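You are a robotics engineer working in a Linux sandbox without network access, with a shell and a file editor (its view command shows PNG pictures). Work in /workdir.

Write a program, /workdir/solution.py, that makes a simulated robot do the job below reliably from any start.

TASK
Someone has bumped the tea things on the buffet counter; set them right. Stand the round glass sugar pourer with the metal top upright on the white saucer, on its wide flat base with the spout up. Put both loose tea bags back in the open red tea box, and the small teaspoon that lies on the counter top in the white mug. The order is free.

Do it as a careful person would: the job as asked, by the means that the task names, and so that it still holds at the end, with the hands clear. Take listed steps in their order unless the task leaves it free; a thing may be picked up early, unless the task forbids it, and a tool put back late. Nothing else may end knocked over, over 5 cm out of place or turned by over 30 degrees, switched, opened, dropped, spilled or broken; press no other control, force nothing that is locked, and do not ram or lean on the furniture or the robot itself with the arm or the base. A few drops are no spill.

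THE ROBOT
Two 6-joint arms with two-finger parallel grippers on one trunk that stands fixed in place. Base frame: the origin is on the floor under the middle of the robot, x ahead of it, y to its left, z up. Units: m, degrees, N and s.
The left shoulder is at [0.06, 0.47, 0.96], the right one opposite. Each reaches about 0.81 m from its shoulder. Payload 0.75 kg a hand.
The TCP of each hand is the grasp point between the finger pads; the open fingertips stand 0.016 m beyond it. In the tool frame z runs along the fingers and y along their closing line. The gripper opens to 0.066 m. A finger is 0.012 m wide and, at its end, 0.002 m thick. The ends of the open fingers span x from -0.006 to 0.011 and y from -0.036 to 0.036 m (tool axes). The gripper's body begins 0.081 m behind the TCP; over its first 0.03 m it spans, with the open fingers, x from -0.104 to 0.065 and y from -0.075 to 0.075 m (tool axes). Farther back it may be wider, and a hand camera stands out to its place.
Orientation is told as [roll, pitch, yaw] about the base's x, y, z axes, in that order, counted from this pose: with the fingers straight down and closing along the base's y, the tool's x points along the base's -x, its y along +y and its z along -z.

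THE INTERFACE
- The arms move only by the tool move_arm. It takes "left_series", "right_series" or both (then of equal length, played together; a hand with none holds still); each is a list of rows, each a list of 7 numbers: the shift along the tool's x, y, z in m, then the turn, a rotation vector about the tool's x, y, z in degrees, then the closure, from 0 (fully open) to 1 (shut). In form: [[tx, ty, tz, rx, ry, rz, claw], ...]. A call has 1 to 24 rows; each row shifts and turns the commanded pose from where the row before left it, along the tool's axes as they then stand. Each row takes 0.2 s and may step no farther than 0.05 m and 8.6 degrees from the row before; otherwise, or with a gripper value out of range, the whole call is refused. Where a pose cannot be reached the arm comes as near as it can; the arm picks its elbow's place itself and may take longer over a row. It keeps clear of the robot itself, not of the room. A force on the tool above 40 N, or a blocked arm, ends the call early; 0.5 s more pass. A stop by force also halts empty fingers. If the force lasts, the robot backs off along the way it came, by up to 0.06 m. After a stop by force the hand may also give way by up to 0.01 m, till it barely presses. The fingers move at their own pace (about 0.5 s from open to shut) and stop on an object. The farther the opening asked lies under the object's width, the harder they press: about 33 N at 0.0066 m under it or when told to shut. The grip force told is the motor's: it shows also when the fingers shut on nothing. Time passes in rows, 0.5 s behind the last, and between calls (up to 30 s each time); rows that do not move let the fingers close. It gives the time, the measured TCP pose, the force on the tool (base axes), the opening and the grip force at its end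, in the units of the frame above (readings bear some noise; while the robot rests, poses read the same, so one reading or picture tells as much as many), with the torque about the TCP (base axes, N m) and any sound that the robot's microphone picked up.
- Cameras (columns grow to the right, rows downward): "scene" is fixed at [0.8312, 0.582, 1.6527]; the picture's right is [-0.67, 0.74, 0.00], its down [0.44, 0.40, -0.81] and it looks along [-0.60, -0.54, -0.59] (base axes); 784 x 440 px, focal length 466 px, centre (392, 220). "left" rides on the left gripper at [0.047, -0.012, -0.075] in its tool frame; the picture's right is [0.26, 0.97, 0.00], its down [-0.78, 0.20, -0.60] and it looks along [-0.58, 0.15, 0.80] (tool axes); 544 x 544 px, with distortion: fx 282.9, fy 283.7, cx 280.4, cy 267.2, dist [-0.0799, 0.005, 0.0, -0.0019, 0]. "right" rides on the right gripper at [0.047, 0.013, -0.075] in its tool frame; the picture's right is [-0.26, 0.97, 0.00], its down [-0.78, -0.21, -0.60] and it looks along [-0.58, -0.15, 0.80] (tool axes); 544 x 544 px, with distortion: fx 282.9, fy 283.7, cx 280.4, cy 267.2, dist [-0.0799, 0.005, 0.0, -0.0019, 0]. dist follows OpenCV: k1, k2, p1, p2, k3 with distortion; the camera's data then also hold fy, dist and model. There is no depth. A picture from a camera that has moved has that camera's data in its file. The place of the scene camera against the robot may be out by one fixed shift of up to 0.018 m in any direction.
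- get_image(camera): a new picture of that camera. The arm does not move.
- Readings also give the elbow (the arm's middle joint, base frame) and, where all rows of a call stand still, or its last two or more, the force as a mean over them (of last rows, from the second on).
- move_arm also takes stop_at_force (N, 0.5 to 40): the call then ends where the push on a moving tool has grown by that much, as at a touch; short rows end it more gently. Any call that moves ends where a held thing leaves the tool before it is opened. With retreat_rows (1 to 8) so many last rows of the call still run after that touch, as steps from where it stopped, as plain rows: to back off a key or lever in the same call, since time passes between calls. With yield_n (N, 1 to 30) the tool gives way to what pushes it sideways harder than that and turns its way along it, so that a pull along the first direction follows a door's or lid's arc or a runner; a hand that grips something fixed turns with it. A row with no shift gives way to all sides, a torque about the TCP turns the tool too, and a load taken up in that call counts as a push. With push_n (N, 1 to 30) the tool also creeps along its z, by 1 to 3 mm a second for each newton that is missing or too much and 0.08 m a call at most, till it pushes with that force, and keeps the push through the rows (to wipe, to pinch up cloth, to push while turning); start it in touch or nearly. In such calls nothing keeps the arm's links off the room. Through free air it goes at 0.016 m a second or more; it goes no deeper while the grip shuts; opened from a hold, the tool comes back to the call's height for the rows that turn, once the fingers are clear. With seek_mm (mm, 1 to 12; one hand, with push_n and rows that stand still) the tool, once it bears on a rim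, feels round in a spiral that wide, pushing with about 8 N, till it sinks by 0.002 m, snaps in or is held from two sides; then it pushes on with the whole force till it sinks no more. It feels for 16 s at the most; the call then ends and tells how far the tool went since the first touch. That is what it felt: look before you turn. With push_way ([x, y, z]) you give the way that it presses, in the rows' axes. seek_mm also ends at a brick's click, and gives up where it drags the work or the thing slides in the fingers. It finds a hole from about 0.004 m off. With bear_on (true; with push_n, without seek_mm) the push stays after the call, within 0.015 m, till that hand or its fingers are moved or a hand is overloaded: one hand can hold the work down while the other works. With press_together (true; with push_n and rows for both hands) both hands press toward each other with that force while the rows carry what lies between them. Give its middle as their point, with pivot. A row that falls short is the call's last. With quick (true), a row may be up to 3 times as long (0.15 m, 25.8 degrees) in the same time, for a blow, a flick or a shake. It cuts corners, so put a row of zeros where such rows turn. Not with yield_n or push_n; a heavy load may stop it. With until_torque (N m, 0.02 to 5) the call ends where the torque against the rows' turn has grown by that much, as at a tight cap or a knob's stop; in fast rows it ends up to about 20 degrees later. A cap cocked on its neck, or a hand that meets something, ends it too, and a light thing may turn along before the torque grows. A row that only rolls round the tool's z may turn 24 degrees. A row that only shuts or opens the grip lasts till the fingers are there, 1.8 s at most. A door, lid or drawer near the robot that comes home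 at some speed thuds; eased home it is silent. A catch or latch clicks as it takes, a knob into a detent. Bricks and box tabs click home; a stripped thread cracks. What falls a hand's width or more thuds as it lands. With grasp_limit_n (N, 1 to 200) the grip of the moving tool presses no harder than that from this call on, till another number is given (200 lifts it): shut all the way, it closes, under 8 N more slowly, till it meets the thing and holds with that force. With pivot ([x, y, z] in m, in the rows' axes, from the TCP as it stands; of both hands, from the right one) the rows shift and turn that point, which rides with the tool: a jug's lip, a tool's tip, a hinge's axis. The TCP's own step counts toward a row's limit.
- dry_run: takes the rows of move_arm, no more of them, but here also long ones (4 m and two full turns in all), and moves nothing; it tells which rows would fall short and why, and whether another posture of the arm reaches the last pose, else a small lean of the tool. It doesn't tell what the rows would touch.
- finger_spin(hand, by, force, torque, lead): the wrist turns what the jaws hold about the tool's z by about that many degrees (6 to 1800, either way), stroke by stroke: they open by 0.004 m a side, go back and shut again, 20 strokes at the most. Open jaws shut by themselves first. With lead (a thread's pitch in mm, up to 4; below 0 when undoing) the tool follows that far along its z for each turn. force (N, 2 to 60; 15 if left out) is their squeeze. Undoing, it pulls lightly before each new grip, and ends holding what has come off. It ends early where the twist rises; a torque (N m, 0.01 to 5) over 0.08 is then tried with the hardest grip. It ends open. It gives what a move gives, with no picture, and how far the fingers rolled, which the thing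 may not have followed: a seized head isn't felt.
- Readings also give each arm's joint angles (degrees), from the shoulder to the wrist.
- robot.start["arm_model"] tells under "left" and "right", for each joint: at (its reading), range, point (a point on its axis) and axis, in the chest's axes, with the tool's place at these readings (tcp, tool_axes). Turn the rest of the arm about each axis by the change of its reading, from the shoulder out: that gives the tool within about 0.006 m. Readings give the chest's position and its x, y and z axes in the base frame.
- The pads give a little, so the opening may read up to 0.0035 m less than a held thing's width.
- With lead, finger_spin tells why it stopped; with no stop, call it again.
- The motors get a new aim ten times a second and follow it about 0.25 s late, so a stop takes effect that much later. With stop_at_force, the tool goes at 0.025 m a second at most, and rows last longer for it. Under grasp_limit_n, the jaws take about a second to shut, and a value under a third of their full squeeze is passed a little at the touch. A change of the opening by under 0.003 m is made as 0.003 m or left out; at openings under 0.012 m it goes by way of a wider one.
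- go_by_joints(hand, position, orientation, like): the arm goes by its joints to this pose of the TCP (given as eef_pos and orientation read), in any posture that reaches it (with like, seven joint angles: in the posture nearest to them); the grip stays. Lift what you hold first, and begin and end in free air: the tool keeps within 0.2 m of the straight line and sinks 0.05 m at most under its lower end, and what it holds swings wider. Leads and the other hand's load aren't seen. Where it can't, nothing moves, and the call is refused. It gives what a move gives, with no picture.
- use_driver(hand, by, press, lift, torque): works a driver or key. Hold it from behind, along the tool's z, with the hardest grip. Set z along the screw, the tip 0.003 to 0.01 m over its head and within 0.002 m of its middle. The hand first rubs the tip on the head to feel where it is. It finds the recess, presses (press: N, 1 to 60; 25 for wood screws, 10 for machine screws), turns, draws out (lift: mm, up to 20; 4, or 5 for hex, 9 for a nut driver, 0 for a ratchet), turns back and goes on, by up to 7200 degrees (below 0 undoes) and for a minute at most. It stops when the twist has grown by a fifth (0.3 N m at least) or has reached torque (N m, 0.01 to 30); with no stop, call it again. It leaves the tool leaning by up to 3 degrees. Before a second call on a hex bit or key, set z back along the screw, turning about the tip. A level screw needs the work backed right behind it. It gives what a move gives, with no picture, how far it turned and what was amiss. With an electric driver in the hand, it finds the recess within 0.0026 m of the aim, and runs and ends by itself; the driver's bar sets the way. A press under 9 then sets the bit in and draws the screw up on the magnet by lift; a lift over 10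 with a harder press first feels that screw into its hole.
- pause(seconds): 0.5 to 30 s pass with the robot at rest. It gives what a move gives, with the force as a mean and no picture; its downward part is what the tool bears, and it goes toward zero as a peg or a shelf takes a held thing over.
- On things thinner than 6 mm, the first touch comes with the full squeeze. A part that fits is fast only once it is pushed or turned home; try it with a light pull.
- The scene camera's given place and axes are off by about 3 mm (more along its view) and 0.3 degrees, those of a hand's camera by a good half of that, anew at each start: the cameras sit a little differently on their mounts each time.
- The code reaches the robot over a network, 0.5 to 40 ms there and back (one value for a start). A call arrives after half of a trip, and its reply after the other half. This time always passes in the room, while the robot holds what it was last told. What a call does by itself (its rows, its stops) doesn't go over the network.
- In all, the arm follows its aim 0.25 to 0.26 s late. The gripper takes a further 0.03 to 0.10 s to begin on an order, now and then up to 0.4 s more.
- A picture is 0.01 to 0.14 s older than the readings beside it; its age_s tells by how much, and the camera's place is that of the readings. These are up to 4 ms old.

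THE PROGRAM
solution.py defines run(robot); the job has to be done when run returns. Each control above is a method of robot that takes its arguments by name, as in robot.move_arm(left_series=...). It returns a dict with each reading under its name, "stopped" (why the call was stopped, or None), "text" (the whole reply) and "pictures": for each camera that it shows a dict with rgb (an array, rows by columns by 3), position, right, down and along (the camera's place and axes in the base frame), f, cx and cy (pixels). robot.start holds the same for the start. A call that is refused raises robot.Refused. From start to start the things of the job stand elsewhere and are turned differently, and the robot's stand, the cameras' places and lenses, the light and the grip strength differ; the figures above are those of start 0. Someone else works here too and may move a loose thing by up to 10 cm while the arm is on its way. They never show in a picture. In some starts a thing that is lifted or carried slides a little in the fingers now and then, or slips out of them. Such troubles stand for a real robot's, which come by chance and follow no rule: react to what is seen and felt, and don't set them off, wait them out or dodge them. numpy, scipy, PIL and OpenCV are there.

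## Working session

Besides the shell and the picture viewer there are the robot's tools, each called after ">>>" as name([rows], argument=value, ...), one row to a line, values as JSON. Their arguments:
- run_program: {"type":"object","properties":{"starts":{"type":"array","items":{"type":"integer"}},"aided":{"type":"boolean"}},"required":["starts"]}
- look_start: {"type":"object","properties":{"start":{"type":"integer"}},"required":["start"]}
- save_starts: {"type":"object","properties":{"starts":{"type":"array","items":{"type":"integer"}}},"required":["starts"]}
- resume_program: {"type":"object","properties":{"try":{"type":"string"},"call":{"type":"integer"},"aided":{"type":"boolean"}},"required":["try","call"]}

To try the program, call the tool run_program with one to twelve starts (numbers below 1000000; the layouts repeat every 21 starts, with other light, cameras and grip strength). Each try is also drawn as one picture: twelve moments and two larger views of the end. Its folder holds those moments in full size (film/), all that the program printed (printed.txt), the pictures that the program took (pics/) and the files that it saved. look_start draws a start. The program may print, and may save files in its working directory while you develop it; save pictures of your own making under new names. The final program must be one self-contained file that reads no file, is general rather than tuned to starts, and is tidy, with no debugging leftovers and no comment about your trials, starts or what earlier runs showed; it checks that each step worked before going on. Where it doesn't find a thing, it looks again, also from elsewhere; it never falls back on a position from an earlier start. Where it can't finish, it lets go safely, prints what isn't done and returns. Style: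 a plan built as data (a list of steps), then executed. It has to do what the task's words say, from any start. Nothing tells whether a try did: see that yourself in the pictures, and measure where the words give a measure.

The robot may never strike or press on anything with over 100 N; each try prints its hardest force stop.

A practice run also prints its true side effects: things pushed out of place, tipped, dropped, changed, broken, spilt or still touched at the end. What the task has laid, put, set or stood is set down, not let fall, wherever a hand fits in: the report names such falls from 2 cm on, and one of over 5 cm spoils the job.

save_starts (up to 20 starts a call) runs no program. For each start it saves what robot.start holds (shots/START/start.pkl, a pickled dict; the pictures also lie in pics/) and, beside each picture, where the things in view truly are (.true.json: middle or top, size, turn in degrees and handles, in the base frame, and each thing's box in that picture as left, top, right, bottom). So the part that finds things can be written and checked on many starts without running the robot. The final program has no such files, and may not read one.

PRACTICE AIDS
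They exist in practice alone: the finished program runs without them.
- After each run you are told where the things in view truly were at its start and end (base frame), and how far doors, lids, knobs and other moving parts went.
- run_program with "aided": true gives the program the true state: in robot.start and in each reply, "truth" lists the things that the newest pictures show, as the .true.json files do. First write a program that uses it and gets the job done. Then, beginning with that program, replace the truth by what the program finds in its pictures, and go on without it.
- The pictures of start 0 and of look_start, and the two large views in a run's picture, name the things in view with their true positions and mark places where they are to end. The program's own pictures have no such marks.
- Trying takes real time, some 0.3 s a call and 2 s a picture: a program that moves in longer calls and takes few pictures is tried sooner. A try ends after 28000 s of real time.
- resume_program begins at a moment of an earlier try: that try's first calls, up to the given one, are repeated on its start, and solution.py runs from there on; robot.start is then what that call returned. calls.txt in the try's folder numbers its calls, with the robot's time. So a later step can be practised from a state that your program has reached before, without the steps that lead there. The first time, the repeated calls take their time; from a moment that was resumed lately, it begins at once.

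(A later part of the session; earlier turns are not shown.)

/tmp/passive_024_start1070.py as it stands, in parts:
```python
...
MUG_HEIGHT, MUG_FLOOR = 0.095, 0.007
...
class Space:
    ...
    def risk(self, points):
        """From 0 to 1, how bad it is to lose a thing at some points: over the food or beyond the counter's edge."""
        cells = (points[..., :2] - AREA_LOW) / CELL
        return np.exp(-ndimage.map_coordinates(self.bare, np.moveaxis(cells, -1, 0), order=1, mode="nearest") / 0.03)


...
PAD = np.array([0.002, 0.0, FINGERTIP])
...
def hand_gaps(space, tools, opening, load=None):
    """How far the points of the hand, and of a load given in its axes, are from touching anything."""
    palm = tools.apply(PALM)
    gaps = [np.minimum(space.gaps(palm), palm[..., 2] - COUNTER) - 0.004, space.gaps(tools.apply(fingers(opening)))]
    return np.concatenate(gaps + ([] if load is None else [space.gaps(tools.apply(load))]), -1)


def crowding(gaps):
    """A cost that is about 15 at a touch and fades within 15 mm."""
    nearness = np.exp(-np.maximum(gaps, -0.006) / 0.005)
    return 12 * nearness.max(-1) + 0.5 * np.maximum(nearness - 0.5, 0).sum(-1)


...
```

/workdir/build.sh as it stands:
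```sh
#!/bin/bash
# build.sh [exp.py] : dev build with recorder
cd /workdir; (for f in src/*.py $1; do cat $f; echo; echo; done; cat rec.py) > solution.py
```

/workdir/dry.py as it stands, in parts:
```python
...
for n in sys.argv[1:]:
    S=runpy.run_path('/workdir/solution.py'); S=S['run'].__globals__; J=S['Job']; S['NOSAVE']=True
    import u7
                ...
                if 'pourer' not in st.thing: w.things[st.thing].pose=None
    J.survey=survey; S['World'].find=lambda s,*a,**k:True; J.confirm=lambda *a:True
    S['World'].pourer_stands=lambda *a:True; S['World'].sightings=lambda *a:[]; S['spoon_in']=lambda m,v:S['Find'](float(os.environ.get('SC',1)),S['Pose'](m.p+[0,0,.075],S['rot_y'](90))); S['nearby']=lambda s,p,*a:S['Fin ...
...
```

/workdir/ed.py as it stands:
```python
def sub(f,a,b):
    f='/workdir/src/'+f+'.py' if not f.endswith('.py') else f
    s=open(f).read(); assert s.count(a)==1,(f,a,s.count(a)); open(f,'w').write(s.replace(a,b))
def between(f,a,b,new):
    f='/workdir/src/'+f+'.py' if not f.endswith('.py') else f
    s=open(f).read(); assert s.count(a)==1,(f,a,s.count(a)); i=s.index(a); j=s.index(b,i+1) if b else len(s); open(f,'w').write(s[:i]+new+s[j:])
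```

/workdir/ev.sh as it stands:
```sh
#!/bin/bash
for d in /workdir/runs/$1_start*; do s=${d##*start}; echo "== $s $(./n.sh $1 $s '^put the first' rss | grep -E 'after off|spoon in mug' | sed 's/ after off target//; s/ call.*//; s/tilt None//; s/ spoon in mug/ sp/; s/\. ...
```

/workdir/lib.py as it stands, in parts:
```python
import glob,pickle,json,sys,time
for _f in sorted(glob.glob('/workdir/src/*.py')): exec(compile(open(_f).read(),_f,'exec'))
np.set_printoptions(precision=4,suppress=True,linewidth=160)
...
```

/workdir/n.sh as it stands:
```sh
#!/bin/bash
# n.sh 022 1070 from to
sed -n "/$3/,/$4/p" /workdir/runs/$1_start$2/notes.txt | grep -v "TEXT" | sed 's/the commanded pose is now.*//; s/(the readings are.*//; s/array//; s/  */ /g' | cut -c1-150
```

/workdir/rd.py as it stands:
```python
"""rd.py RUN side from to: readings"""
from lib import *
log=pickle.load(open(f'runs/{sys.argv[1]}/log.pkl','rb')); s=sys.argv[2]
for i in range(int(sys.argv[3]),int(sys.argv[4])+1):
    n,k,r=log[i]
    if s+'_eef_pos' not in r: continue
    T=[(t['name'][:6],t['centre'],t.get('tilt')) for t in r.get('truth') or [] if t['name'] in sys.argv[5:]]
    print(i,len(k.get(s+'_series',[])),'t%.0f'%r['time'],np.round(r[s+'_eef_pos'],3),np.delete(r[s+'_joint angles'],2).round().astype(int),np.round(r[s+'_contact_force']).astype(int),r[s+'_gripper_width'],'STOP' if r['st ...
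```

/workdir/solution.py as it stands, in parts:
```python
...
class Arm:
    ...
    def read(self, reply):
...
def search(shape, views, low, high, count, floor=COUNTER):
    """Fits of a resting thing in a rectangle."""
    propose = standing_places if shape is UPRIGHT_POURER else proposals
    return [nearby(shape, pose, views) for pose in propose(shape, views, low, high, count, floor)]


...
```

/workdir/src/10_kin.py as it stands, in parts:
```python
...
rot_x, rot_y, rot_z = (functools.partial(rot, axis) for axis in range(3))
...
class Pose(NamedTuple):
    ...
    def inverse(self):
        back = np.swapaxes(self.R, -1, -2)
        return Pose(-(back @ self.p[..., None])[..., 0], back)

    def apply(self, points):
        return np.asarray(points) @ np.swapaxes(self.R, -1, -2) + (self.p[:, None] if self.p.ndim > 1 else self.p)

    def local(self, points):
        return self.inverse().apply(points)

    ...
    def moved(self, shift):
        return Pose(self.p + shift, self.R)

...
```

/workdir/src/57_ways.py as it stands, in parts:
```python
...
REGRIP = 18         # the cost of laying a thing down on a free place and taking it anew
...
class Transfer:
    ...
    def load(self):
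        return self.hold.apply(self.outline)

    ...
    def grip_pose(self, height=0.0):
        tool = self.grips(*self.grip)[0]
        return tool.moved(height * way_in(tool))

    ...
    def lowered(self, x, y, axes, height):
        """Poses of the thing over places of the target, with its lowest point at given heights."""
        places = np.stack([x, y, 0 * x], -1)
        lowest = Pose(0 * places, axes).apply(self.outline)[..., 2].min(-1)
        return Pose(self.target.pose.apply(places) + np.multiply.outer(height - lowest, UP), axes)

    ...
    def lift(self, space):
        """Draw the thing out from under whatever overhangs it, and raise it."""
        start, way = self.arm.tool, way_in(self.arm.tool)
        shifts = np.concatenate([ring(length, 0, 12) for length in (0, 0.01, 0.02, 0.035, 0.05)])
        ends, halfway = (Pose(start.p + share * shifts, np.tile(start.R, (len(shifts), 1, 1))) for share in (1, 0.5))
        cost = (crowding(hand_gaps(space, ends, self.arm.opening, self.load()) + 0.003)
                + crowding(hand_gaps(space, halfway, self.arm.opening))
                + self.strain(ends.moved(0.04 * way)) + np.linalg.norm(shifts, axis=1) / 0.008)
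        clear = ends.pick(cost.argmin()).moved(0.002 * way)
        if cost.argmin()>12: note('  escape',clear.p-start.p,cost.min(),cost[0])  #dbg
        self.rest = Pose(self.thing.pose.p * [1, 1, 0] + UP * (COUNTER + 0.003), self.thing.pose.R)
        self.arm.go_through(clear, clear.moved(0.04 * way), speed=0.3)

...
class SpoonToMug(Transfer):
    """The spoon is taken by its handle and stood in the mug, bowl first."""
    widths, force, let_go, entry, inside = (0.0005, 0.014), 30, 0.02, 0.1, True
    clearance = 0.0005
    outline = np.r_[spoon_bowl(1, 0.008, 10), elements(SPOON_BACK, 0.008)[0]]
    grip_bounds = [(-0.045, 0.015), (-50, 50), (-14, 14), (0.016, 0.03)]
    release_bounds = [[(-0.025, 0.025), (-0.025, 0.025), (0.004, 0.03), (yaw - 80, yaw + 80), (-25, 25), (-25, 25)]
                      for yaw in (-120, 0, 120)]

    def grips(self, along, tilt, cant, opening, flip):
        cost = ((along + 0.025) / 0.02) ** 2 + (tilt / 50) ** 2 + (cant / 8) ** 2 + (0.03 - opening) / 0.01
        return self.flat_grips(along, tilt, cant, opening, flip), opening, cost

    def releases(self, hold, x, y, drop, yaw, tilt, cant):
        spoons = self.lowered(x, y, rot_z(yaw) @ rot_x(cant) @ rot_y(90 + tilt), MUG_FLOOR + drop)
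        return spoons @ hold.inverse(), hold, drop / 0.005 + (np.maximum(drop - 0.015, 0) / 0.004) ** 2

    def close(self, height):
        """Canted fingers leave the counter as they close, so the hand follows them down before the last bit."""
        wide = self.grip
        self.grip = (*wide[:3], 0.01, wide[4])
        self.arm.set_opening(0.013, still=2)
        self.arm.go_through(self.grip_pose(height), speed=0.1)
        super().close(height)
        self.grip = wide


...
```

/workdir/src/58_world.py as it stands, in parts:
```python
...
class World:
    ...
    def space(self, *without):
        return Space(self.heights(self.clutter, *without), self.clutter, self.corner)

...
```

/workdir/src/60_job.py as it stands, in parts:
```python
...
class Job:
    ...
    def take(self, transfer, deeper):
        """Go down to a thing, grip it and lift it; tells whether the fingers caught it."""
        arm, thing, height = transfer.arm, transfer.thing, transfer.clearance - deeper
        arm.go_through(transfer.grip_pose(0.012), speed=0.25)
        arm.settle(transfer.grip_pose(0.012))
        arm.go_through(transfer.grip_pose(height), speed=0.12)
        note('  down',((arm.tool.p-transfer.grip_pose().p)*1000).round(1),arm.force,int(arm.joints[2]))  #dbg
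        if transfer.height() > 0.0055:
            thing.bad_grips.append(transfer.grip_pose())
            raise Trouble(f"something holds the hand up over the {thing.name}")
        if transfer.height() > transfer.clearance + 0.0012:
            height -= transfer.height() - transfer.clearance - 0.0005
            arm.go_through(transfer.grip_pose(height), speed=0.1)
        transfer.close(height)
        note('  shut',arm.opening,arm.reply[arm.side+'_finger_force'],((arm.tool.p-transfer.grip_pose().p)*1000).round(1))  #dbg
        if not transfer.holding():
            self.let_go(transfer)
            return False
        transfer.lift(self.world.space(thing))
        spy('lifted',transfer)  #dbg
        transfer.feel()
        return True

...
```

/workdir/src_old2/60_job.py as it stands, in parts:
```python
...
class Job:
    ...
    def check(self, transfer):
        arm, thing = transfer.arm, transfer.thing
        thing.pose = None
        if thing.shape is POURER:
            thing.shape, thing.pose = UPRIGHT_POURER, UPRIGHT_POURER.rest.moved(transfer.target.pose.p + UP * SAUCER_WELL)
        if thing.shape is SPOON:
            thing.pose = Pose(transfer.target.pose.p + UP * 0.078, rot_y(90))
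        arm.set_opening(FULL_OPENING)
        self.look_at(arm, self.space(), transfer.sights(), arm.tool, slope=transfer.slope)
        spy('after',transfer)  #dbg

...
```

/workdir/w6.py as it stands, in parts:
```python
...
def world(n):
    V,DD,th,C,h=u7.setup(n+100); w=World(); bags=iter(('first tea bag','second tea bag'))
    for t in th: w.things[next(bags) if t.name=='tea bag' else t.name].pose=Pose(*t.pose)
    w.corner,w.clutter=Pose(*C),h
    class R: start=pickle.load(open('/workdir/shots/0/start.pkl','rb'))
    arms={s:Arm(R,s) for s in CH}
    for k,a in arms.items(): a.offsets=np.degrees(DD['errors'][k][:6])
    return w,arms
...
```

```bash
cd /workdir && ./n.sh 027 4214 '^put the teasp' 'after off' | grep -v "neighb\|plan left" | cut -c1-140 | head -20; python3 rd.py 027_start4214 right 103 111 teaspoon mug | cut -c1-200; grep -h "left the tool" runs/0[12]*/notes.txt | wc -l; for f in $(grep -l "left the tool\|slipped out" runs/01[5-9]*/notes.txt runs/02*/notes.txt); do awk -v f=${f:5:14} '/^put the|^stand the/{s=$3" "$4} /lifted|above|set |shut|release/{l=$1} /STOPPED.*left the tool|TROUBLE.*slipped/{print f,s,l,$3,$7}' $f; done
```

```text
put the teaspoon in the mug 89
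 plan right SpoonToMug 10.7 [ -0.031 12.046 13.55 0.03 180. ] 0
 gripgap 8.9 [ 51. 42. 55. -18. 87. 53.]
 find teaspoon 2.6 (([ 0.409, -0.098, 0.9 ]), 179) [0.0019 1.0282]
 confirm teaspoon 0.273 [0.0036 4.5399]
 down [-0.3 1.6 0.9] [18.2 23.1 2.6] 55
 shut 0.0014 33.1 [-0.1 0.9 -1.5]
 escape [-0.0087 0.0055 0.0019] 4.9537 5.69
 lifted true-expected [ 2. 9. 11.] tilt 73 op 0.0014
 release 4.6 [ 0.017 0.005 0.015 148.368 -24.821 -6.664] el 84
 find mug 2.88 (([ 0.426, -0.189, 0.9 ]), -48) [0.0012 0. ]
 above true-expected [-3. 15. 4.] tilt 99 op 0.0014
 confirm mug out of sight
 MOVED mug [-6. 15. 0.] call 107
 set [-0.7 1. -0.7] 0.0014 [1.9 2.4 4.9]
 set true-expected [-6. 17. 7.] tilt 97 op 0.0014
 check view [-0.15 0.18 0.97] 0.19 0.9091
 find mug 2.15 (([ 0.418, -0.174, 0.9 ]), 0) [ 0.0167 48. ]
 spoon in mug 0.6642
 after off target [17. -2. 66.] tilt 59 call 112
104 24 t282 [ 0.433 -0.194  1.132] [ 60  21  75 -73  99 102] [ -8 -18  -6] 0.0014  ('teaspo', [0.434, -0.189, 1.106], 101) ('mug', [0.441, -0.198, 0.947], 0)
105 4 t284 [ 0.437 -0.188  1.112] [ 60  24  75 -73  99 102] [ -6 -10  -1] 0.0014  ('teaspo', [0.437, -0.183, 1.085], 99) ('mug', [0.441, -0.198, 0.947], 0)
107 19 t288 [ 0.436 -0.188  1.01 ] [ 60  30  85 -71  95 118] [2 2 5] 0.0014  ('teaspo', [0.435, -0.18, 0.988], 97) ('mug', [0.435, -0.183, 0.947], 0)
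109 4 t290 [ 0.436 -0.188  1.01 ] [ 60  30  85 -71  95 118] [-1 -3 -1] 0.0194  ('teaspo', [0.435, -0.176, 0.966], 59) ('mug', [0.435, -0.183, 0.947], 0)
110 8 t292 [ 0.436 -0.186  1.079] [ 61  26  79 -72  98 107] [ 1 -2 -8] 0.0194  ('teaspo', [0.435, -0.176, 0.966], 59) ('mug', [0.435, -0.183, 0.947], 0)
111 20 t297 [ 0.441 -0.19   1.087] [39 16 65 -6 88 81] [3 3 8] 0.0655  ('teaspo', [0.435, -0.176, 0.966], 59) ('mug', [0.435, -0.183, 0.947], 0)
52
017_start28/no   46 1
018_start28/no   42 2
021_start42/no teaspoon in above 117 13
021_start56/no sugar pourer shut 229 2
021_start56/no sugar pourer above sugar out
021_start58/no second tea release 165 2
021_start58/no teaspoon in above 253 19
021_start58/no sugar pourer shut 273 8
022_start1064/ teaspoon in lifted teaspoon 94
022_start1064/ teaspoon in lifted teaspoon 158
022_start1064/ sugar pourer shut 278 4
022_start1070/ teaspoon in release 289 6
023_start2101/ sugar pourer shut 120 15
024_start2106/ teaspoon in shut 106 3
024_start2107/ sugar pourer shut 126 18
024_start2107/ sugar pourer shut 127 3
025_start3150/ sugar pourer shut 111 21
025_start3166/ teaspoon in release 90 5
027_start4213/ teaspoon in release 94 5
```

```bash
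cd /workdir && python3 - <<'E'
from ed import *
sub('57_ways','''        spoons = self.lowered(x, y, rot_z(yaw) @ rot_x(cant) @ rot_y(90 + tilt), MUG_FLOOR + drop)
        return spoons @ hold.inverse(), hold, drop / 0.005 + (np.maximum(drop - 0.015, 0) / 0.004) ** 2
''','''        """The bowl goes to x and y. A handle that has rolled onto its flat side leaves the bowl's place in doubt."""
        spoons = self.lowered(x, y, rot_z(yaw) @ rot_x(cant) @ rot_y(90 + tilt), MUG_FLOOR + drop)
        spoons = spoons.moved(-spoons.R @ [0.055, 0, 0.006] * [1, 1, 0])
        rolled = self.hold is not None and self.arm.opening < 0.003
        return spoons @ hold.inverse(), hold, (drop / 0.005 + (np.maximum(drop - 0.015, 0) / 0.004) ** 2
                                               + (np.hypot(x, y) / 0.012) ** 2 + REGRIP * rolled)
''')
sub('57_ways','[[(-0.025, 0.025), (-0.025, 0.025), (0.004, 0.03)','[[(-0.018, 0.018), (-0.018, 0.018), (0.004, 0.03)')
sub('57_ways','''        """Draw the thing out from under whatever overhangs it, and raise it."""''','''        """Draw the thing out from under whatever overhangs it and away from the counter's edge, and raise it."""''')
sub('57_ways','''                + crowding(hand_gaps(space, halfway, self.arm.opening))
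''','''                + crowding(hand_gaps(space, halfway, self.arm.opening)) + 30 * space.risk(ends.apply(self.load())).mean(1)
''')
sub('60_job','''        arm, thing, height = transfer.arm, transfer.thing, transfer.clearance - deeper
''','''        arm, thing = transfer.arm, transfer.thing
        overhang = 0.005 - self.world.corner.local(transfer.grip_pose().apply(PAD))[:2].min()
        height = transfer.clearance - deeper - np.clip(overhang / 4, 0, 0.008)
''')
E
./build.sh; sed -i "s/J.confirm=lambda \*a:True/J.confirm=lambda *a:True; S['World'].watch_neighbours=lambda *a:None/" dry.py; cat dsum.py; (ONLY=spoon python3 dry.py $(seq 21 31) > /tmp/d1.txt 2>&1 & ONLY=spoon python3 dry.py $(seq 32 41) > /tmp/d2.txt 2>&1; wait); cat /tmp/d1.txt /tmp/d2.txt | grep -v "plan left" | sed 's/  */ /g' | cut -c1-110 | head -100
```

```text
import sys,re
for f in sys.argv[1:]:
    out=''
    for l in open(f):
        w=l.replace('[',' ').replace(']',' ').replace(',',' ').split()
        if not w: continue
        if w[0]=='==': out+='\n'+w[1]+' '+w[2]+':'
        elif w[0]=='plan':
            if float(w[3])<40: out+=' '+w[1][0]+{'BagToBox':'B','BagToBoxByItsEnds':'E','SpoonToMug':'S','PourerToSaucer':'P'}[w[2]]+('*' if w[-1]!='0' else '')+w[3]
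        elif w[0]=='release': out+=' r'+w[1]+('(%d)'%(float(w[4])*1000) if len(w)>8 else '')+'e'+w[-1]+' |'
        elif w[0]=='swing': out+=' sw%.1f el%d'%(float(w[1]),min(map(int,w[-6:])))
        elif w[0]!='FAULT' or 'grip' not in l: out+=' <'+l.strip()[:60]+'>'
    print(out)
== 21 12s
 plan right SpoonToMug 5.2 [ -0.038 -8.146 10.764 0.03 180. ] 0
 release 1.6 [ -0. 0. 0.004 140.145 -10.129 -2.381] el 92
== 22 11s
 plan right SpoonToMug 2.6 [ -0.033 -24.323 -3.586 0.03 0. ] 0
 release 1.6 [ 0. 0. 0.004 -40.327 -9.933 0.901] el 95
== 23 11s
 plan right SpoonToMug 2.3 [ -0.029 -33.601 -0.893 0.03 180. ] 0
 release 1.6 [ -0. 0. 0.004 -138.046 -9.49 0.945] el 107
== 24 12s
 plan right SpoonToMug 3.3 [ -0.04 -36.18 -1.563 0.03 180. ] 0
 escape [-0.0087 0.0051 0.002 ] 4.9414 7.9714
 release 1.6 [ -0. 0. 0.004 -130.431 -10.694 1.383] el 111
== 25 12s
 plan right SpoonToMug 5.3 [ -0.036 11.062 -0.225 0.03 180. ] 0
 escape [-0.005 0.0087 0.002 ] 6.2938 26.0156
 release 4.0 [ -0.002 0.001 0.011 145.483 -20.406 0.514] el 108
== 26 11s
 plan right SpoonToMug 3.6 [ -0.039 -35.709 2.076 0.03 180. ] 0
 release 1.6 [ 0. -0. 0.004 -139.952 -11.214 -0.835] el 117
== 27 12s
 plan right SpoonToMug 5.2 [ -0.041 8.749 -8.523 0.03 180. ] 0
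 escape [-0.0174 0.0103 0.002 ] 7.4166 32.1212
 release 2.5 [ -0. 0. 0.004 -92.126 -18.441 2.487] el 114
== 28 12s
 plan right SpoonToMug 2.0 [ -0.03 -22.497 -0.197 0.03 180. ] 0
 release 1.7 [ 0. 0. 0.004 -74.764 -8.541 0.147] el 82
== 29 12s
 plan right SpoonToMug 2.0 [ -0.03 -23.666 -0.362 0.03 180. ] 0
 escape [0.0087 0.005 0.002 ] 12.0778 13.5852
 release 1.7 [ 0.001 0. 0.004 -102.964 -7.894 -0.254] el 113
== 30 11s
 plan right SpoonToMug 22.0 [ 0.002 -16.399 -12.526 0.018 180. ] 0
 escape [ 0.0102 -0.0177 0.002 ] 14.6812 32.9339
 release 7.7 [ -0.002 -0.002 0.017 143.871 -24.828 5.527] el 106
== 31 13s
 plan right SpoonToMug 2.8 [ -0.031 -27.216 2.177 0.03 0. ] 0
 release 1.6 [ -0. 0. 0.004 -62.597 -9.565 -0.431] el 93
== 32 11s
 plan right SpoonToMug 3.1 [ -0.036 -43.667 -1.048 0.03 0. ] 0
 release 1.6 [ 0. 0. 0.004 -135.261 -11.288 2.007] el 106
== 33 12s
 plan right SpoonToMug 5.9 [ -0.041 4.886 9.283 0.03 180. ] 0
 escape [0.0086 0.0053 0.002 ] 13.0829 13.9631
 release 2.1 [ -0.001 0.001 0.004 146.133 -16.733 -2.96 ] el 92
== 34 11s
 plan right SpoonToMug 2.2 [ -0.031 -23.833 -0.056 0.03 180. ] 0
 escape [0.02 0. 0.002] 7.0175 7.5677
 release 1.8 [ 0. -0.001 0.004 -96.68 -8.295 -0.145] el 122
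== 35 22s
 plan right SpoonToMug 10.6 [ -0.031 11.132 13.034 0.03 180. ] 0
 release 4.5 [ -0.002 0. 0.015 150.223 -22.071 -5.263] el 88
== 36 11s
 plan right SpoonToMug 2.3 [ -0.03 -32.96 0.613 0.03 180. ] 0
 release 1.6 [ 0.001 -0. 0.004 -122.26 -10.197 0.005] el 115
== 37 12s
 plan right SpoonToMug 5.5 [-0.038 -5.025 5.914 0.03 0. ] 0
 escape [0.0173 0.0102 0.002 ] 13.8937 15.9044
 release 2.0 [ 0.001 -0.001 0.004 145.386 -15.875 -2.281] el 99
== 38 12s
 plan right SpoonToMug 4.6 [ -0.044 11.25 2.772 0.03 180. ] 0
 escape [0.02 0.0001 0.002 ] 12.8731 13.9283
 release 2.5 [ -0. -0.002 0.004 125.136 -19.462 -2.575] el 84
== 39 12s
 plan right SpoonToMug 6.0 [ -0.034 -15.679 -10.863 0.026 180. ] 0
 release 1.6 [ 0. -0. 0.004 -58.609 -9.606 2.559] el 75
== 40 20s
 plan right SpoonToMug 16.7 [ -0.044 30.913 6.092 0.03 180. ] 0
 escape [-0.0086 0.0054 0.002 ] 5.9708 7.2072
 release 3.3 [ 0. -0.002 0.004 98.071 -19.143 -4.261] el 64
 viewpoint 10.1119 [-0.0282 0.0887 0.0004 3.3165 33.4077 -2.4423]
== 41 13s
 plan right SpoonToMug 18.5 [ -0.026 16.953 -13.96 0.016 180. ] 0
 escape [-0.0201 -0.0005 0.0019] 5.916 10.5064
 release 7.5 [ -0.001 -0.001 0.018 112.761 -24.681 5.964] el 90
```

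>>> run_program(starts=[5259,5264,5270,5269,5255,5258,5262,5268], aided=true)

```text
start 5259: the program ran to its end; ended at 582 s after 234 calls; force stops 0; side effects: none; picture: runs/028_start5259/film.png
truly, at the start (base frame, m): sugar pourer middle [0.583, -0.133, 0.931], turned 14.0 degrees; saucer middle [0.447, -0.041, 0.91], turned -179.0 degrees; tea bag middle [0.421, 0.101, 0.905], turned -66.0 degrees; tea box middle [0.632, 0.084, 0.939], turned -3.0 degrees; tea bag middle [0.389, 0.276, 0.905], turned -147.0 degrees; teaspoon middle [0.42, -0.13, 0.907], turned -152.0 degrees; mug middle [0.443, -0.282, 0.947], turned -77.0 degrees; walnut half middle [0.472, 0.511, 0.974], turned -176.0 degrees; walnut half middle [0.474, 0.492, 0.965], turned -105.0 degrees; walnut half middle [0.488, 0.44, 0.975], turned -85.0 degrees; walnut half middle [0.479, 0.443, 0.962], turned -167.0 degrees; walnut half middle [0.486, 0.545, 0.977], turned -156.0 degrees; walnut half middle [0.476, 0.538, 0.965], turned -13.0 degrees; walnut half middle [0.479, 0.486, 0.951], turned 92.0 degrees; walnut half middle [0.501, 0.484, 0.969], turned 126.0 degrees; walnut half middle [0.481, 0.452, 0.949], turned 119.0 degrees
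truly, at the end (base frame, m): sugar pourer middle [0.45, -0.036, 0.974], turned -75.0 degrees; saucer middle [0.447, -0.041, 0.91], turned -179.0 degrees; tea box middle [0.624, 0.081, 0.939], turned 0.0 degrees; tea bag middle [0.662, 0.098, 0.936]; teaspoon middle [0.457, -0.27, 0.969], turned 160.0 degrees; mug middle [0.443, -0.282, 0.947], turned -77.0 degrees; walnut half middle [0.472, 0.511, 0.974], turned -176.0 degrees; walnut half middle [0.474, 0.492, 0.965], turned -105.0 degrees; walnut half middle [0.488, 0.44, 0.975], turned -85.0 degrees; walnut half middle [0.479, 0.443, 0.962], turned -167.0 degrees; walnut half middle [0.486, 0.545, 0.977], turned -156.0 degrees; walnut half middle [0.476, 0.538, 0.965], turned -13.0 degrees; walnut half middle [0.479, 0.486, 0.951], turned 92.0 degrees; walnut half middle [0.501, 0.484, 0.969], turned 126.0 degrees; walnut half middle [0.477, 0.587, 0.978], turned 21.0 degrees; walnut half middle [0.499, 0.465, 0.96], turned -48.0 degrees

start 5264: the program ran to its end; ended at 574 s after 227 calls; force stops 1, the hardest at 40 N; side effects: none; picture: runs/028_start5264/film.png
truly, at the start (base frame, m): sugar pourer middle [0.546, -0.042, 0.93], turned 178.0 degrees; saucer middle [0.445, 0.03, 0.91], turned -1.0 degrees; tea bag middle [0.409, 0.178, 0.905], turned -47.0 degrees; tea box middle [0.53, 0.171, 0.939], turned 3.0 degrees; tea bag middle [0.346, 0.323, 0.905], turned -90.0 degrees; teaspoon middle [0.41, -0.093, 0.907], turned 178.0 degrees; mug middle [0.441, -0.198, 0.947], turned -47.0 degrees; walnut half middle [0.422, 0.519, 0.975], turned -80.0 degrees; walnut half middle [0.413, 0.521, 0.962], turned -161.0 degrees; walnut half middle [0.403, 0.569, 0.965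], turned -100.0 degrees; walnut half middle [0.4, 0.588, 0.974], turned -170.0 degrees; prune middle [0.422, 0.411, 0.957], turned -145.0 degrees; walnut half middle [0.414, 0.531, 0.949], turned 124.0 degrees; walnut half middle [0.431, 0.565, 0.969], turned 132.0 degrees; walnut half middle [0.431, 0.545, 0.96], turned -43.0 degrees; prune middle [0.409, 0.387, 0.948], turned -106.0 degrees
truly, at the end (base frame, m): sugar pourer middle [0.447, 0.018, 0.976], turned -114.0 degrees; saucer middle [0.445, 0.03, 0.91], turned -1.0 degrees; tea bag middle [0.503, 0.155, 0.93]; tea box middle [0.53, 0.171, 0.939], turned 3.0 degrees; tea bag middle [0.51, 0.166, 0.932]; teaspoon middle [0.442, -0.194, 0.968], turned 114.0 degrees; mug middle [0.441, -0.198, 0.947], turned -47.0 degrees; walnut half middle [0.422, 0.519, 0.975], turned -80.0 degrees; walnut half middle [0.413, 0.521, 0.962], turned -161.0 degrees; walnut half middle [0.4, 0.588, 0.974], turned -170.0 degrees; walnut half middle [0.403, 0.569, 0.965], turned -100.0 degrees; prune middle [0.422, 0.411, 0.957], turned -145.0 degrees; walnut half middle [0.431, 0.565, 0.969], turned 132.0 degrees; walnut half middle [0.431, 0.545, 0.96], turned -43.0 degrees; prune middle [0.409, 0.387, 0.948], turned -106.0 degrees; walnut half middle [0.449, 0.517, 0.962], turned -169.0 degrees

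start 5270: the program ran to its end; ended at 502 s after 182 calls; force stops 0; side effects: none; picture: runs/028_start5270/film.png
truly, at the start (base frame, m): sugar pourer middle [0.615, -0.058, 0.93], turned 162.0 degrees; saucer middle [0.487, -0.02, 0.91], turned -95.0 degrees; tea bag middle [0.457, 0.098, 0.905], turned -101.0 degrees; tea box middle [0.612, 0.09, 0.939], turned -5.0 degrees; tea bag middle [0.451, 0.247, 0.905], turned -107.0 degrees; teaspoon middle [0.556, -0.139, 0.907], turned 169.0 degrees; mug middle [0.405, -0.241, 0.947], turned -93.0 degrees; walnut half middle [0.542, 0.521, 0.974], turned -179.0 degrees; walnut half middle [0.543, 0.502, 0.965], turned -108.0 degrees; walnut half middle [0.554, 0.45, 0.975], turned -88.0 degrees; walnut half middle [0.545, 0.454, 0.962], turned -170.0 degrees; walnut half middle [0.547, 0.548, 0.965], turned -16.0 degrees; walnut half middle [0.548, 0.497, 0.951], turned 89.0 degrees; walnut half middle [0.548, 0.463, 0.949], turned 116.0 degrees; walnut half middle [0.558, 0.555, 0.977], turned -159.0 degrees; walnut half middle [0.569, 0.494, 0.969], turned 123.0 degrees
truly, at the end (base frame, m): sugar pourer middle [0.487, -0.012, 0.974], turned -76.0 degrees; saucer middle [0.487, -0.02, 0.91], turned -95.0 degrees; tea box middle [0.612, 0.09, 0.939], turned -5.0 degrees; tea bag middle [0.567, 0.106, 0.928]; teaspoon middle [0.411, -0.242, 0.97], turned 122.0 degrees; mug middle [0.405, -0.241, 0.947], turned -93.0 degrees; walnut half middle [0.542, 0.521, 0.974], turned -179.0 degrees; walnut half middle [0.543, 0.502, 0.965], turned -108.0 degrees; walnut half middle [0.554, 0.45, 0.975], turned -88.0 degrees; walnut half middle [0.545, 0.454, 0.962], turned -170.0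 degrees; walnut half middle [0.547, 0.548, 0.965], turned -16.0 degrees; walnut half middle [0.548, 0.497, 0.951], turned 89.0 degrees; walnut half middle [0.558, 0.555, 0.977], turned -159.0 degrees; walnut half middle [0.569, 0.494, 0.969], turned 123.0 degrees; walnut half middle [0.567, 0.475, 0.96], turned -51.0 degrees; walnut half middle [0.552, 0.598, 0.978], turned 18.0 degrees

start 5269: the program ran to its end; ended at 544 s after 228 calls; force stops 0; side effects: none; picture: runs/028_start5269/film.png
truly, at the start (base frame, m): sugar pourer middle [0.499, 0.055, 0.931], turned 173.0 degrees; saucer middle [0.358, 0.146, 0.91], turned -1.0 degrees; tea bag middle [0.368, 0.274, 0.905], turned 70.0 degrees; tea box middle [0.591, 0.271, 0.939], turned 113.0 degrees; tea bag middle [0.324, 0.362, 0.905], turned 44.0 degrees; teaspoon middle [0.392, 0.0, 0.907], turned 177.0 degrees; mug middle [0.376, -0.106, 0.947], turned 141.0 degrees; prune middle [0.395, 0.493, 0.948], turned -110.0 degrees; prune middle [0.41, 0.516, 0.957], turned -149.0 degrees; prune middle [0.4, 0.473, 0.932], turned -51.0 degrees; prune middle [0.411, 0.524, 0.941], turned -159.0 degrees; prune spoon middle [0.45, 0.431, 0.962], turned -82.0 degrees; prune middle [0.403, 0.503, 0.929], turned -107.0 degrees; prune middle [0.437, 0.534, 0.95], turned -178.0 degrees; prune middle [0.439, 0.495, 0.941], turned 177.0 degrees; prune middle [0.449, 0.512, 0.948], turned 175.0 degrees
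truly, at the end (base frame, m): sugar pourer middle [0.36, 0.155, 0.974], turned -143.0 degrees; saucer middle [0.358, 0.146, 0.91], turned -1.0 degrees; tea bag middle [0.619, 0.24, 0.935]; tea box middle [0.591, 0.271, 0.939], turned 113.0 degrees; teaspoon middle [0.408, -0.127, 0.971], turned 160.0 degrees; mug middle [0.376, -0.106, 0.947], turned 141.0 degrees; prune middle [0.395, 0.493, 0.948], turned -110.0 degrees; prune middle [0.41, 0.516, 0.957], turned -149.0 degrees; prune middle [0.4, 0.473, 0.932], turned -51.0 degrees; prune middle [0.411, 0.524, 0.941], turned -159.0 degrees; prune spoon middle [0.45, 0.431, 0.962], turned -82.0 degrees; prune middle [0.403, 0.503, 0.929], turned -107.0 degrees; prune middle [0.437, 0.534, 0.95], turned -178.0 degrees; prune middle [0.439, 0.495, 0.941], turned 177.0 degrees; prune middle [0.449, 0.512, 0.948], turned 175.0 degrees; prune middle [0.43, 0.448, 0.929], turned 10.0 degrees

start 5255: the program ran to its end; ended at 691 s after 246 calls; force stops 0; side effects: none; picture: runs/028_start5255/film.png
truly, at the start (base frame, m): sugar pourer middle [0.591, -0.181, 0.931], turned 170.0 degrees; saucer middle [0.439, -0.096, 0.91], turned -96.0 degrees; tea bag middle [0.469, 0.055, 0.905], turned 67.0 degrees; tea box middle [0.604, 0.032, 0.939], turned -4.0 degrees; tea bag middle [0.444, 0.258, 0.905], turned 18.0 degrees; teaspoon middle [0.467, -0.208, 0.907], turned -4.0 degrees; mug middle [0.429, -0.313, 0.947], turned -143.0 degrees; walnut half middle [0.53, 0.462, 0.974], turned -178.0 degrees; walnut half middle [0.531, 0.444, 0.965], turned -108.0 degrees; walnut half middle [0.535, 0.489, 0.965], turned -15.0 degrees; walnut half middle [0.545, 0.496, 0.977], turned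 -158.0 degrees; walnut half middle [0.539, 0.539, 0.978], turned 18.0 degrees; walnut half middle [0.543, 0.391, 0.975], turned -87.0 degrees; walnut half middle [0.534, 0.395, 0.962], turned -169.0 degrees; walnut half middle [0.544, 0.529, 0.965], turned 143.0 degrees; walnut half middle [0.536, 0.438, 0.951], turned 89.0 degrees
truly, at the end (base frame, m): sugar pourer middle [0.441, -0.094, 0.974], turned -102.0 degrees; saucer middle [0.439, -0.096, 0.91], turned -96.0 degrees; tea box middle [0.604, 0.032, 0.939], turned -4.0 degrees; mug middle [0.429, -0.313, 0.947], turned -143.0 degrees; walnut half middle [0.53, 0.462, 0.974], turned -178.0 degrees; walnut half middle [0.531, 0.444, 0.965], turned -108.0 degrees; walnut half middle [0.535, 0.489, 0.965], turned -15.0 degrees; walnut half middle [0.543, 0.391, 0.975], turned -87.0 degrees; walnut half middle [0.534, 0.395, 0.962], turned -169.0 degrees; walnut half middle [0.536, 0.438, 0.951], turned 89.0 degrees; walnut half middle [0.558, 0.435, 0.969], turned 124.0 degrees; walnut half middle [0.556, 0.416, 0.96], turned -51.0 degrees; walnut half middle [0.587, 0.431, 0.974], turned -67.0 degrees; walnut half middle [0.57, 0.386, 0.962], turned -177.0 degrees; walnut half middle [0.58, 0.402, 0.968], turned 69.0 degrees; walnut half middle [0.582, 0.435, 0.959], turned -90.0 degrees

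start 5258: the program ran to its end; ended at 555 s after 221 calls; force stops 0; side effects: none; picture: runs/028_start5258/film.png
truly, at the start (base frame, m): sugar pourer middle [0.575, -0.198, 0.93], turned -22.0 degrees; saucer middle [0.412, -0.113, 0.91], turned 5.0 degrees; tea bag middle [0.337, 0.072, 0.905], turned 81.0 degrees; tea box middle [0.517, 0.028, 0.939], turned -1.0 degrees; tea bag middle [0.34, 0.251, 0.905], turned -19.0 degrees; teaspoon middle [0.325, -0.308, 0.907], turned -94.0 degrees; mug middle [0.417, -0.347, 0.947], turned -175.0 degrees; walnut half middle [0.422, 0.454, 0.974], turned -175.0 degrees; walnut half middle [0.435, 0.488, 0.977], turned -156.0 degrees; walnut half middle [0.427, 0.531, 0.978], turned 21.0 degrees; walnut half middle [0.425, 0.481, 0.965], turned -12.0 degrees; walnut half middle [0.424, 0.435, 0.965], turned -105.0 degrees; walnut half middle [0.449, 0.513, 0.979], turned 21.0 degrees; walnut half middle [0.463, 0.5, 0.986], turned -61.0 degrees; walnut half middle [0.432, 0.521, 0.965], turned 145.0 degrees; walnut half middle [0.451, 0.428, 0.969], turned 127.0 degrees
truly, at the end (base frame, m): sugar pourer middle [0.413, -0.104, 0.974], turned 20.0 degrees; saucer middle [0.412, -0.113, 0.91], turned 5.0 degrees; tea bag middle [0.509, 0.019, 0.927]; tea box middle [0.517, 0.028, 0.939], turned -1.0 degrees; tea bag middle [0.529, 0.031, 0.919]; teaspoon middle [0.436, -0.323, 0.971], turned -100.0 degrees; mug middle [0.417, -0.347, 0.947], turned -175.0 degrees; walnut half middle [0.422, 0.454, 0.974], turned -175.0 degrees; walnut half middle [0.435, 0.488, 0.977], turned -156.0 degrees; walnut half middle [0.427, 0.531, 0.978], turned 21.0 degrees; walnut half middle [0.425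, 0.481, 0.965], turned -12.0 degrees; walnut half middle [0.424, 0.435, 0.965], turned -105.0 degrees; walnut half middle [0.449, 0.513, 0.979], turned 21.0 degrees; walnut half middle [0.463, 0.5, 0.986], turned -61.0 degrees; walnut half middle [0.432, 0.521, 0.965], turned 145.0 degrees; walnut half middle [0.438, 0.383, 0.975], turned -85.0 degrees

start 5262: the program ran to its end; ended at 414 s after 174 calls; force stops 0; side effects: none; picture: runs/028_start5262/film.png
truly, at the start (base frame, m): sugar pourer middle [0.521, -0.052, 0.931], turned 176.0 degrees; saucer middle [0.42, 0.027, 0.91], turned -170.0 degrees; tea bag middle [0.39, 0.159, 0.905], turned 62.0 degrees; tea box middle [0.592, 0.166, 0.939], turned -96.0 degrees; tea bag middle [0.331, 0.273, 0.905], turned -55.0 degrees; teaspoon middle [0.37, -0.089, 0.907], turned -177.0 degrees; mug middle [0.422, -0.21, 0.947], turned -33.0 degrees; walnut half middle [0.417, 0.513, 0.975], turned -82.0 degrees; walnut half middle [0.408, 0.515, 0.962], turned -163.0 degrees; walnut half middle [0.397, 0.582, 0.974], turned -172.0 degrees; walnut half middle [0.4, 0.563, 0.965], turned -102.0 degrees; prune middle [0.413, 0.405, 0.957], turned -147.0 degrees; walnut half middle [0.41, 0.525, 0.949], turned 123.0 degrees; walnut half middle [0.427, 0.558, 0.969], turned 130.0 degrees; walnut half middle [0.427, 0.539, 0.96], turned -45.0 degrees; walnut half middle [0.444, 0.51, 0.962], turned -171.0 degrees
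truly, at the end (base frame, m): sugar pourer middle [0.421, 0.021, 0.974], turned -108.0 degrees; saucer middle [0.42, 0.027, 0.91], turned -170.0 degrees; tea box middle [0.592, 0.166, 0.939], turned -96.0 degrees; tea bag middle [0.607, 0.163, 0.933]; teaspoon middle [0.423, -0.212, 0.97], turned 136.0 degrees; mug middle [0.422, -0.21, 0.947], turned -33.0 degrees; walnut half middle [0.417, 0.513, 0.975], turned -82.0 degrees; walnut half middle [0.408, 0.515, 0.962], turned -163.0 degrees; walnut half middle [0.397, 0.582, 0.974], turned -172.0 degrees; walnut half middle [0.4, 0.563, 0.965], turned -102.0 degrees; prune middle [0.413, 0.405, 0.957], turned -147.0 degrees; walnut half middle [0.427, 0.558, 0.969], turned 130.0 degrees; walnut half middle [0.427, 0.539, 0.96], turned -45.0 degrees; walnut half middle [0.444, 0.51, 0.962], turned -171.0 degrees; walnut half middle [0.406, 0.558, 0.951], turned 95.0 degrees; walnut half middle [0.453, 0.527, 0.968], turned 75.0 degrees

start 5268: the program ran to its end; ended at 411 s after 169 calls; force stops 0; side effects: none; picture: runs/028_start5268/film.png
truly, at the start (base frame, m): sugar pourer middle [0.556, 0.033, 0.931], turned 24.0 degrees; saucer middle [0.44, 0.109, 0.91], turned -175.0 degrees; tea bag middle [0.397, 0.236, 0.905], turned -86.0 degrees; tea box middle [0.51, 0.244, 0.939], turned 5.0 degrees; tea bag middle [0.322, 0.319, 0.905], turned 84.0 degrees; teaspoon middle [0.44, -0.027, 0.907], turned 19.0 degrees; mug middle [0.399, -0.142, 0.947], turned 97.0 degrees; prune middle [0.394, 0.48, 0.957], turned -143.0 degrees; prune middle [0.382, 0.456, 0.948], turned -104.0 degrees; walnut half middle [0.39, 0.588, 0.975], turned -78.0 degrees; prune middle [0.394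, 0.488, 0.941], turned -153.0 degrees; prune middle [0.419, 0.501, 0.95], turned -171.0 degrees; walnut half middle [0.381, 0.59, 0.962], turned -159.0 degrees; prune middle [0.389, 0.436, 0.932], turned -45.0 degrees; prune middle [0.433, 0.481, 0.948], turned -179.0 degrees; prune middle [0.425, 0.462, 0.941], turned -177.0 degrees
truly, at the end (base frame, m): sugar pourer middle [0.438, 0.118, 0.975], turned -75.0 degrees; saucer middle [0.44, 0.109, 0.91], turned -175.0 degrees; tea box middle [0.51, 0.244, 0.939], turned 5.0 degrees; teaspoon middle [0.39, -0.14, 0.971], turned -51.0 degrees; mug middle [0.399, -0.142, 0.947], turned 97.0 degrees; prune middle [0.394, 0.48, 0.957], turned -143.0 degrees; prune middle [0.382, 0.456, 0.948], turned -104.0 degrees; walnut half middle [0.39, 0.588, 0.975], turned -78.0 degrees; prune middle [0.394, 0.488, 0.941], turned -153.0 degrees; prune middle [0.419, 0.501, 0.95], turned -171.0 degrees; walnut half middle [0.381, 0.59, 0.962], turned -159.0 degrees; prune middle [0.389, 0.436, 0.932], turned -45.0 degrees; prune middle [0.388, 0.466, 0.929], turned -101.0 degrees; prune middle [0.433, 0.481, 0.948], turned -179.0 degrees; prune middle [0.425, 0.462, 0.941], turned -177.0 degrees; prune spoon middle [0.443, 0.4, 0.962], turned -76.0 degrees
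```

```bash
cd /workdir && ./ev.sh 028 | cut -c1-200; grep -h ghost runs/028_*/notes.txt | awk '{print $4}' | tr '\n' ' '
```

```text
== 5255  [-37 4 -30]  [-19 9 -24]  sp 0.6433 [19 24 72] tilt 70 [ 2 2 64] tilt 0
TROUBLE the first tea bag needs another grip 45
 shut 0.0 16.7 [ 0.5 -0.7 0.2]
== 5258  [ -9 -12 -10]  [ 12 3 -20]  sp 0.6482 [-0 23 71] tilt 68 [ 1 9 64] tilt 0
TROUBLE something holds the hand up over the sugar pourer 117
== 5259  [ 38 -7 -16]  [ 34 -3 -30]  sp 0.5294 [ 15 -11 69] tilt 65 [ 5 13 66] tilt 6 [ 3 5 64] tilt 0
== 5262  [ -5 -45 -29]  [15 -3 -6]  sp 0.6016 [ 16 -10 70] tilt 65 [ 1 -6 64] tilt 0
== 5264  [-26 -15 -9]  [-20 -5 -7]  sp 0.1047 sp 0.1783 sp 0.2474 sp 0.3861 [17 -5 68] tilt 98 [ 2 -12 66] tilt 5
 STOPPED call 89 stopped in row 3 (right hand): the held thing left the tool; 
 MOVED teaspoon [ -1. -14. 0.] call 89
TROUBLE the right arm stopped: stopped in row 3 (right hand): the held thing left the tool; 
 STOPPED call 175 stopped in row 5 (left hand): the force on the tool passed its limit at 40 N 
== 5268  [ 2 2 -28]  [ 2 2 -28]  sp 0.7169 [-8 18 71] tilt 69 [-2 9 65] tilt 4
== 5269  [ 28 -31 -4]  [ -5 11 -27]  sp 0.2876 sp 0.1604 sp 0.5797 [14 -8 71] tilt 67 [ 2 9 64] tilt 0
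TROUBLE the teaspoon needs another grip 93
== 5270  [ -4 1 -27]  [ -4 1 -27]  [ 0 8 64] tilt 0 sp 0.4299 [ 5 -16 70] tilt 68
 find second tea bag 2.22 (([0.45, 0.18, 0.9 ]), 167) [0.0639 5.0392]
0 0.53 0.36 0.55 0.33 0.33 0.4 0.32 0.42 0.32 
```

```bash
cd /workdir && cat > final.py <<'E'
"""Builds the final solution.py from src/, without the development lines."""
import glob,re,ast,collections
parts=[]
for f in sorted(glob.glob('/workdir/src/*.py')):
    parts.append('\n'.join(l for l in open(f).read().split('\n') if not l.endswith('#dbg')).strip('\n'))
s=parts[0]+'\n\n'+'\n\n\n'.join(parts[1:])+'\n'
open('/workdir/solution.py','w').write(s)
for i,l in enumerate(s.split('\n'),1):
    if len(l)>120 or re.search(r'\b(note|spy)\(|FINAL|\s$',l): print(i,len(l),l.strip()[:130])
T=ast.parse(s)
for fn in ast.walk(T):
    if isinstance(fn,ast.FunctionDef):
        st={n.id for n in ast.walk(fn) if isinstance(n,ast.Name) and isinstance(n.ctx,ast.Store)}|{a.arg for a in fn.args.args}
        ld={n.id for n in ast.walk(fn) if isinstance(n,ast.Name) and isinstance(n.ctx,ast.Load)}
        if st-ld-{'_','self'}: print('unused in',fn.name,st-ld-{'_','self'})
C=collections.Counter(re.findall(r'[A-Za-z_]\w*',re.sub(r'""".*?"""|#[^\n]*','',s,flags=re.S)))
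names={n.name for n in ast.walk(T) if isinstance(n,(ast.FunctionDef,ast.ClassDef))}|{n.id for n in ast.walk(T) if isinstance(n,ast.Name) and isinstance(n.ctx,ast.Store)}|{n.attr for n in ast.walk(T) if isinstance(n,ast.Attribute) and isinstance(n.ctx,ast.Store)}|{a.asname or a.name for n in ast.walk(T) if isinstance(n,(ast.Import,ast.ImportFrom)) for a in n.names}
print('once',[n for n in names if C[n]<2 and not n.startswith('__')],len(s.split('\n')),'lines')
E
python3 final.py
```

```text
474 122 """Go along paths of joints. It goes on when stopped by a stretched elbow's friction or a load that slid a bit."""
1063 125 + ((numbers.T / [0.1, 0.1, 0.2, *np.maximum(freedom, 40)]) ** 2).sum(1) + strain(arm, arm.chain.solve(tools))
1149 127 cost = cost + 12 * np.exp(-((tools.R - bad.R) ** 2).sum((-1, -2)) / 0.4 - ((tools.p - bad.p) ** 2).sum(-1) / 0.002)
1233 122 + crowding(hand_gaps(space, halfway, self.arm.opening)) + 30 * space.risk(ends.apply(self.load())).mean(1)
1519 122 """A bag sinks out of sight in the box: it counts as inside if the box stands and no bag has come to lie by it."""
unused in saucer_edges {'eye'}
unused in bag_edges {'eye'}
unused in spoon_edges {'eye'}
unused in free_place {'value'}
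unused in lift {'value'}
once ['run'] 1882 lines
```

```bash
cd /workdir && cat final.py && cat build.sh && cat ed.py && wc -l src/* && cat src/00_head.py
```

```text
"""Builds the final solution.py from src/, without the development lines."""
import glob,re,ast,collections
parts=[]
for f in sorted(glob.glob('/workdir/src/*.py')):
    parts.append('\n'.join(l for l in open(f).read().split('\n') if not l.endswith('#dbg')).strip('\n'))
s=parts[0]+'\n\n'+'\n\n\n'.join(parts[1:])+'\n'
open('/workdir/solution.py','w').write(s)
for i,l in enumerate(s.split('\n'),1):
    if len(l)>120 or re.search(r'\b(note|spy)\(|FINAL|\s$',l): print(i,len(l),l.strip()[:130])
T=ast.parse(s)
for fn in ast.walk(T):
    if isinstance(fn,ast.FunctionDef):
        st={n.id for n in ast.walk(fn) if isinstance(n,ast.Name) and isinstance(n.ctx,ast.Store)}|{a.arg for a in fn.args.args}
        ld={n.id for n in ast.walk(fn) if isinstance(n,ast.Name) and isinstance(n.ctx,ast.Load)}
        if st-ld-{'_','self'}: print('unused in',fn.name,st-ld-{'_','self'})
C=collections.Counter(re.findall(r'[A-Za-z_]\w*',re.sub(r'""".*?"""|#[^\n]*','',s,flags=re.S)))
names={n.name for n in ast.walk(T) if isinstance(n,(ast.FunctionDef,ast.ClassDef))}|{n.id for n in ast.walk(T) if isinstance(n,ast.Name) and isinstance(n.ctx,ast.Store)}|{n.attr for n in ast.walk(T) if isinstance(n,ast.Attribute) and isinstance(n.ctx,ast.Store)}|{a.asname or a.name for n in ast.walk(T) if isinstance(n,(ast.Import,ast.ImportFrom)) for a in n.names}
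print('once',[n for n in names if C[n]<2 and not n.startswith('__')],len(s.split('\n')),'lines')
#!/bin/bash
# build.sh [exp.py] : dev build with recorder
cd /workdir; (for f in src/*.py $1; do cat $f; echo; echo; done; cat rec.py) > solution.py
def sub(f,a,b):
    f='/workdir/src/'+f+'.py' if not f.endswith('.py') else f
    s=open(f).read(); assert s.count(a)==1,(f,a,s.count(a)); open(f,'w').write(s.replace(a,b))
def between(f,a,b,new):
    f='/workdir/src/'+f+'.py' if not f.endswith('.py') else f
    s=open(f).read(); assert s.count(a)==1,(f,a,s.count(a)); i=s.index(a); j=s.index(b,i+1) if b else len(s); open(f,'w').write(s[:i]+new+s[j:])
   13 src/00_head.py
  113 src/10_kin.py
  208 src/20_cal.py
  215 src/30_arm.py
  138 src/40_shapes.py
  144 src/45_find.py
  128 src/50_room.py
  103 src/55_plan.py
  351 src/57_ways.py
  133 src/58_world.py
  351 src/60_job.py
 1897 total
import contextlib
import copy
import functools
import itertools
import math
import operator
from typing import NamedTuple

import cv2
import numpy as np
from scipy import ndimage, optimize
from scipy.spatial.transform import Rotation
```

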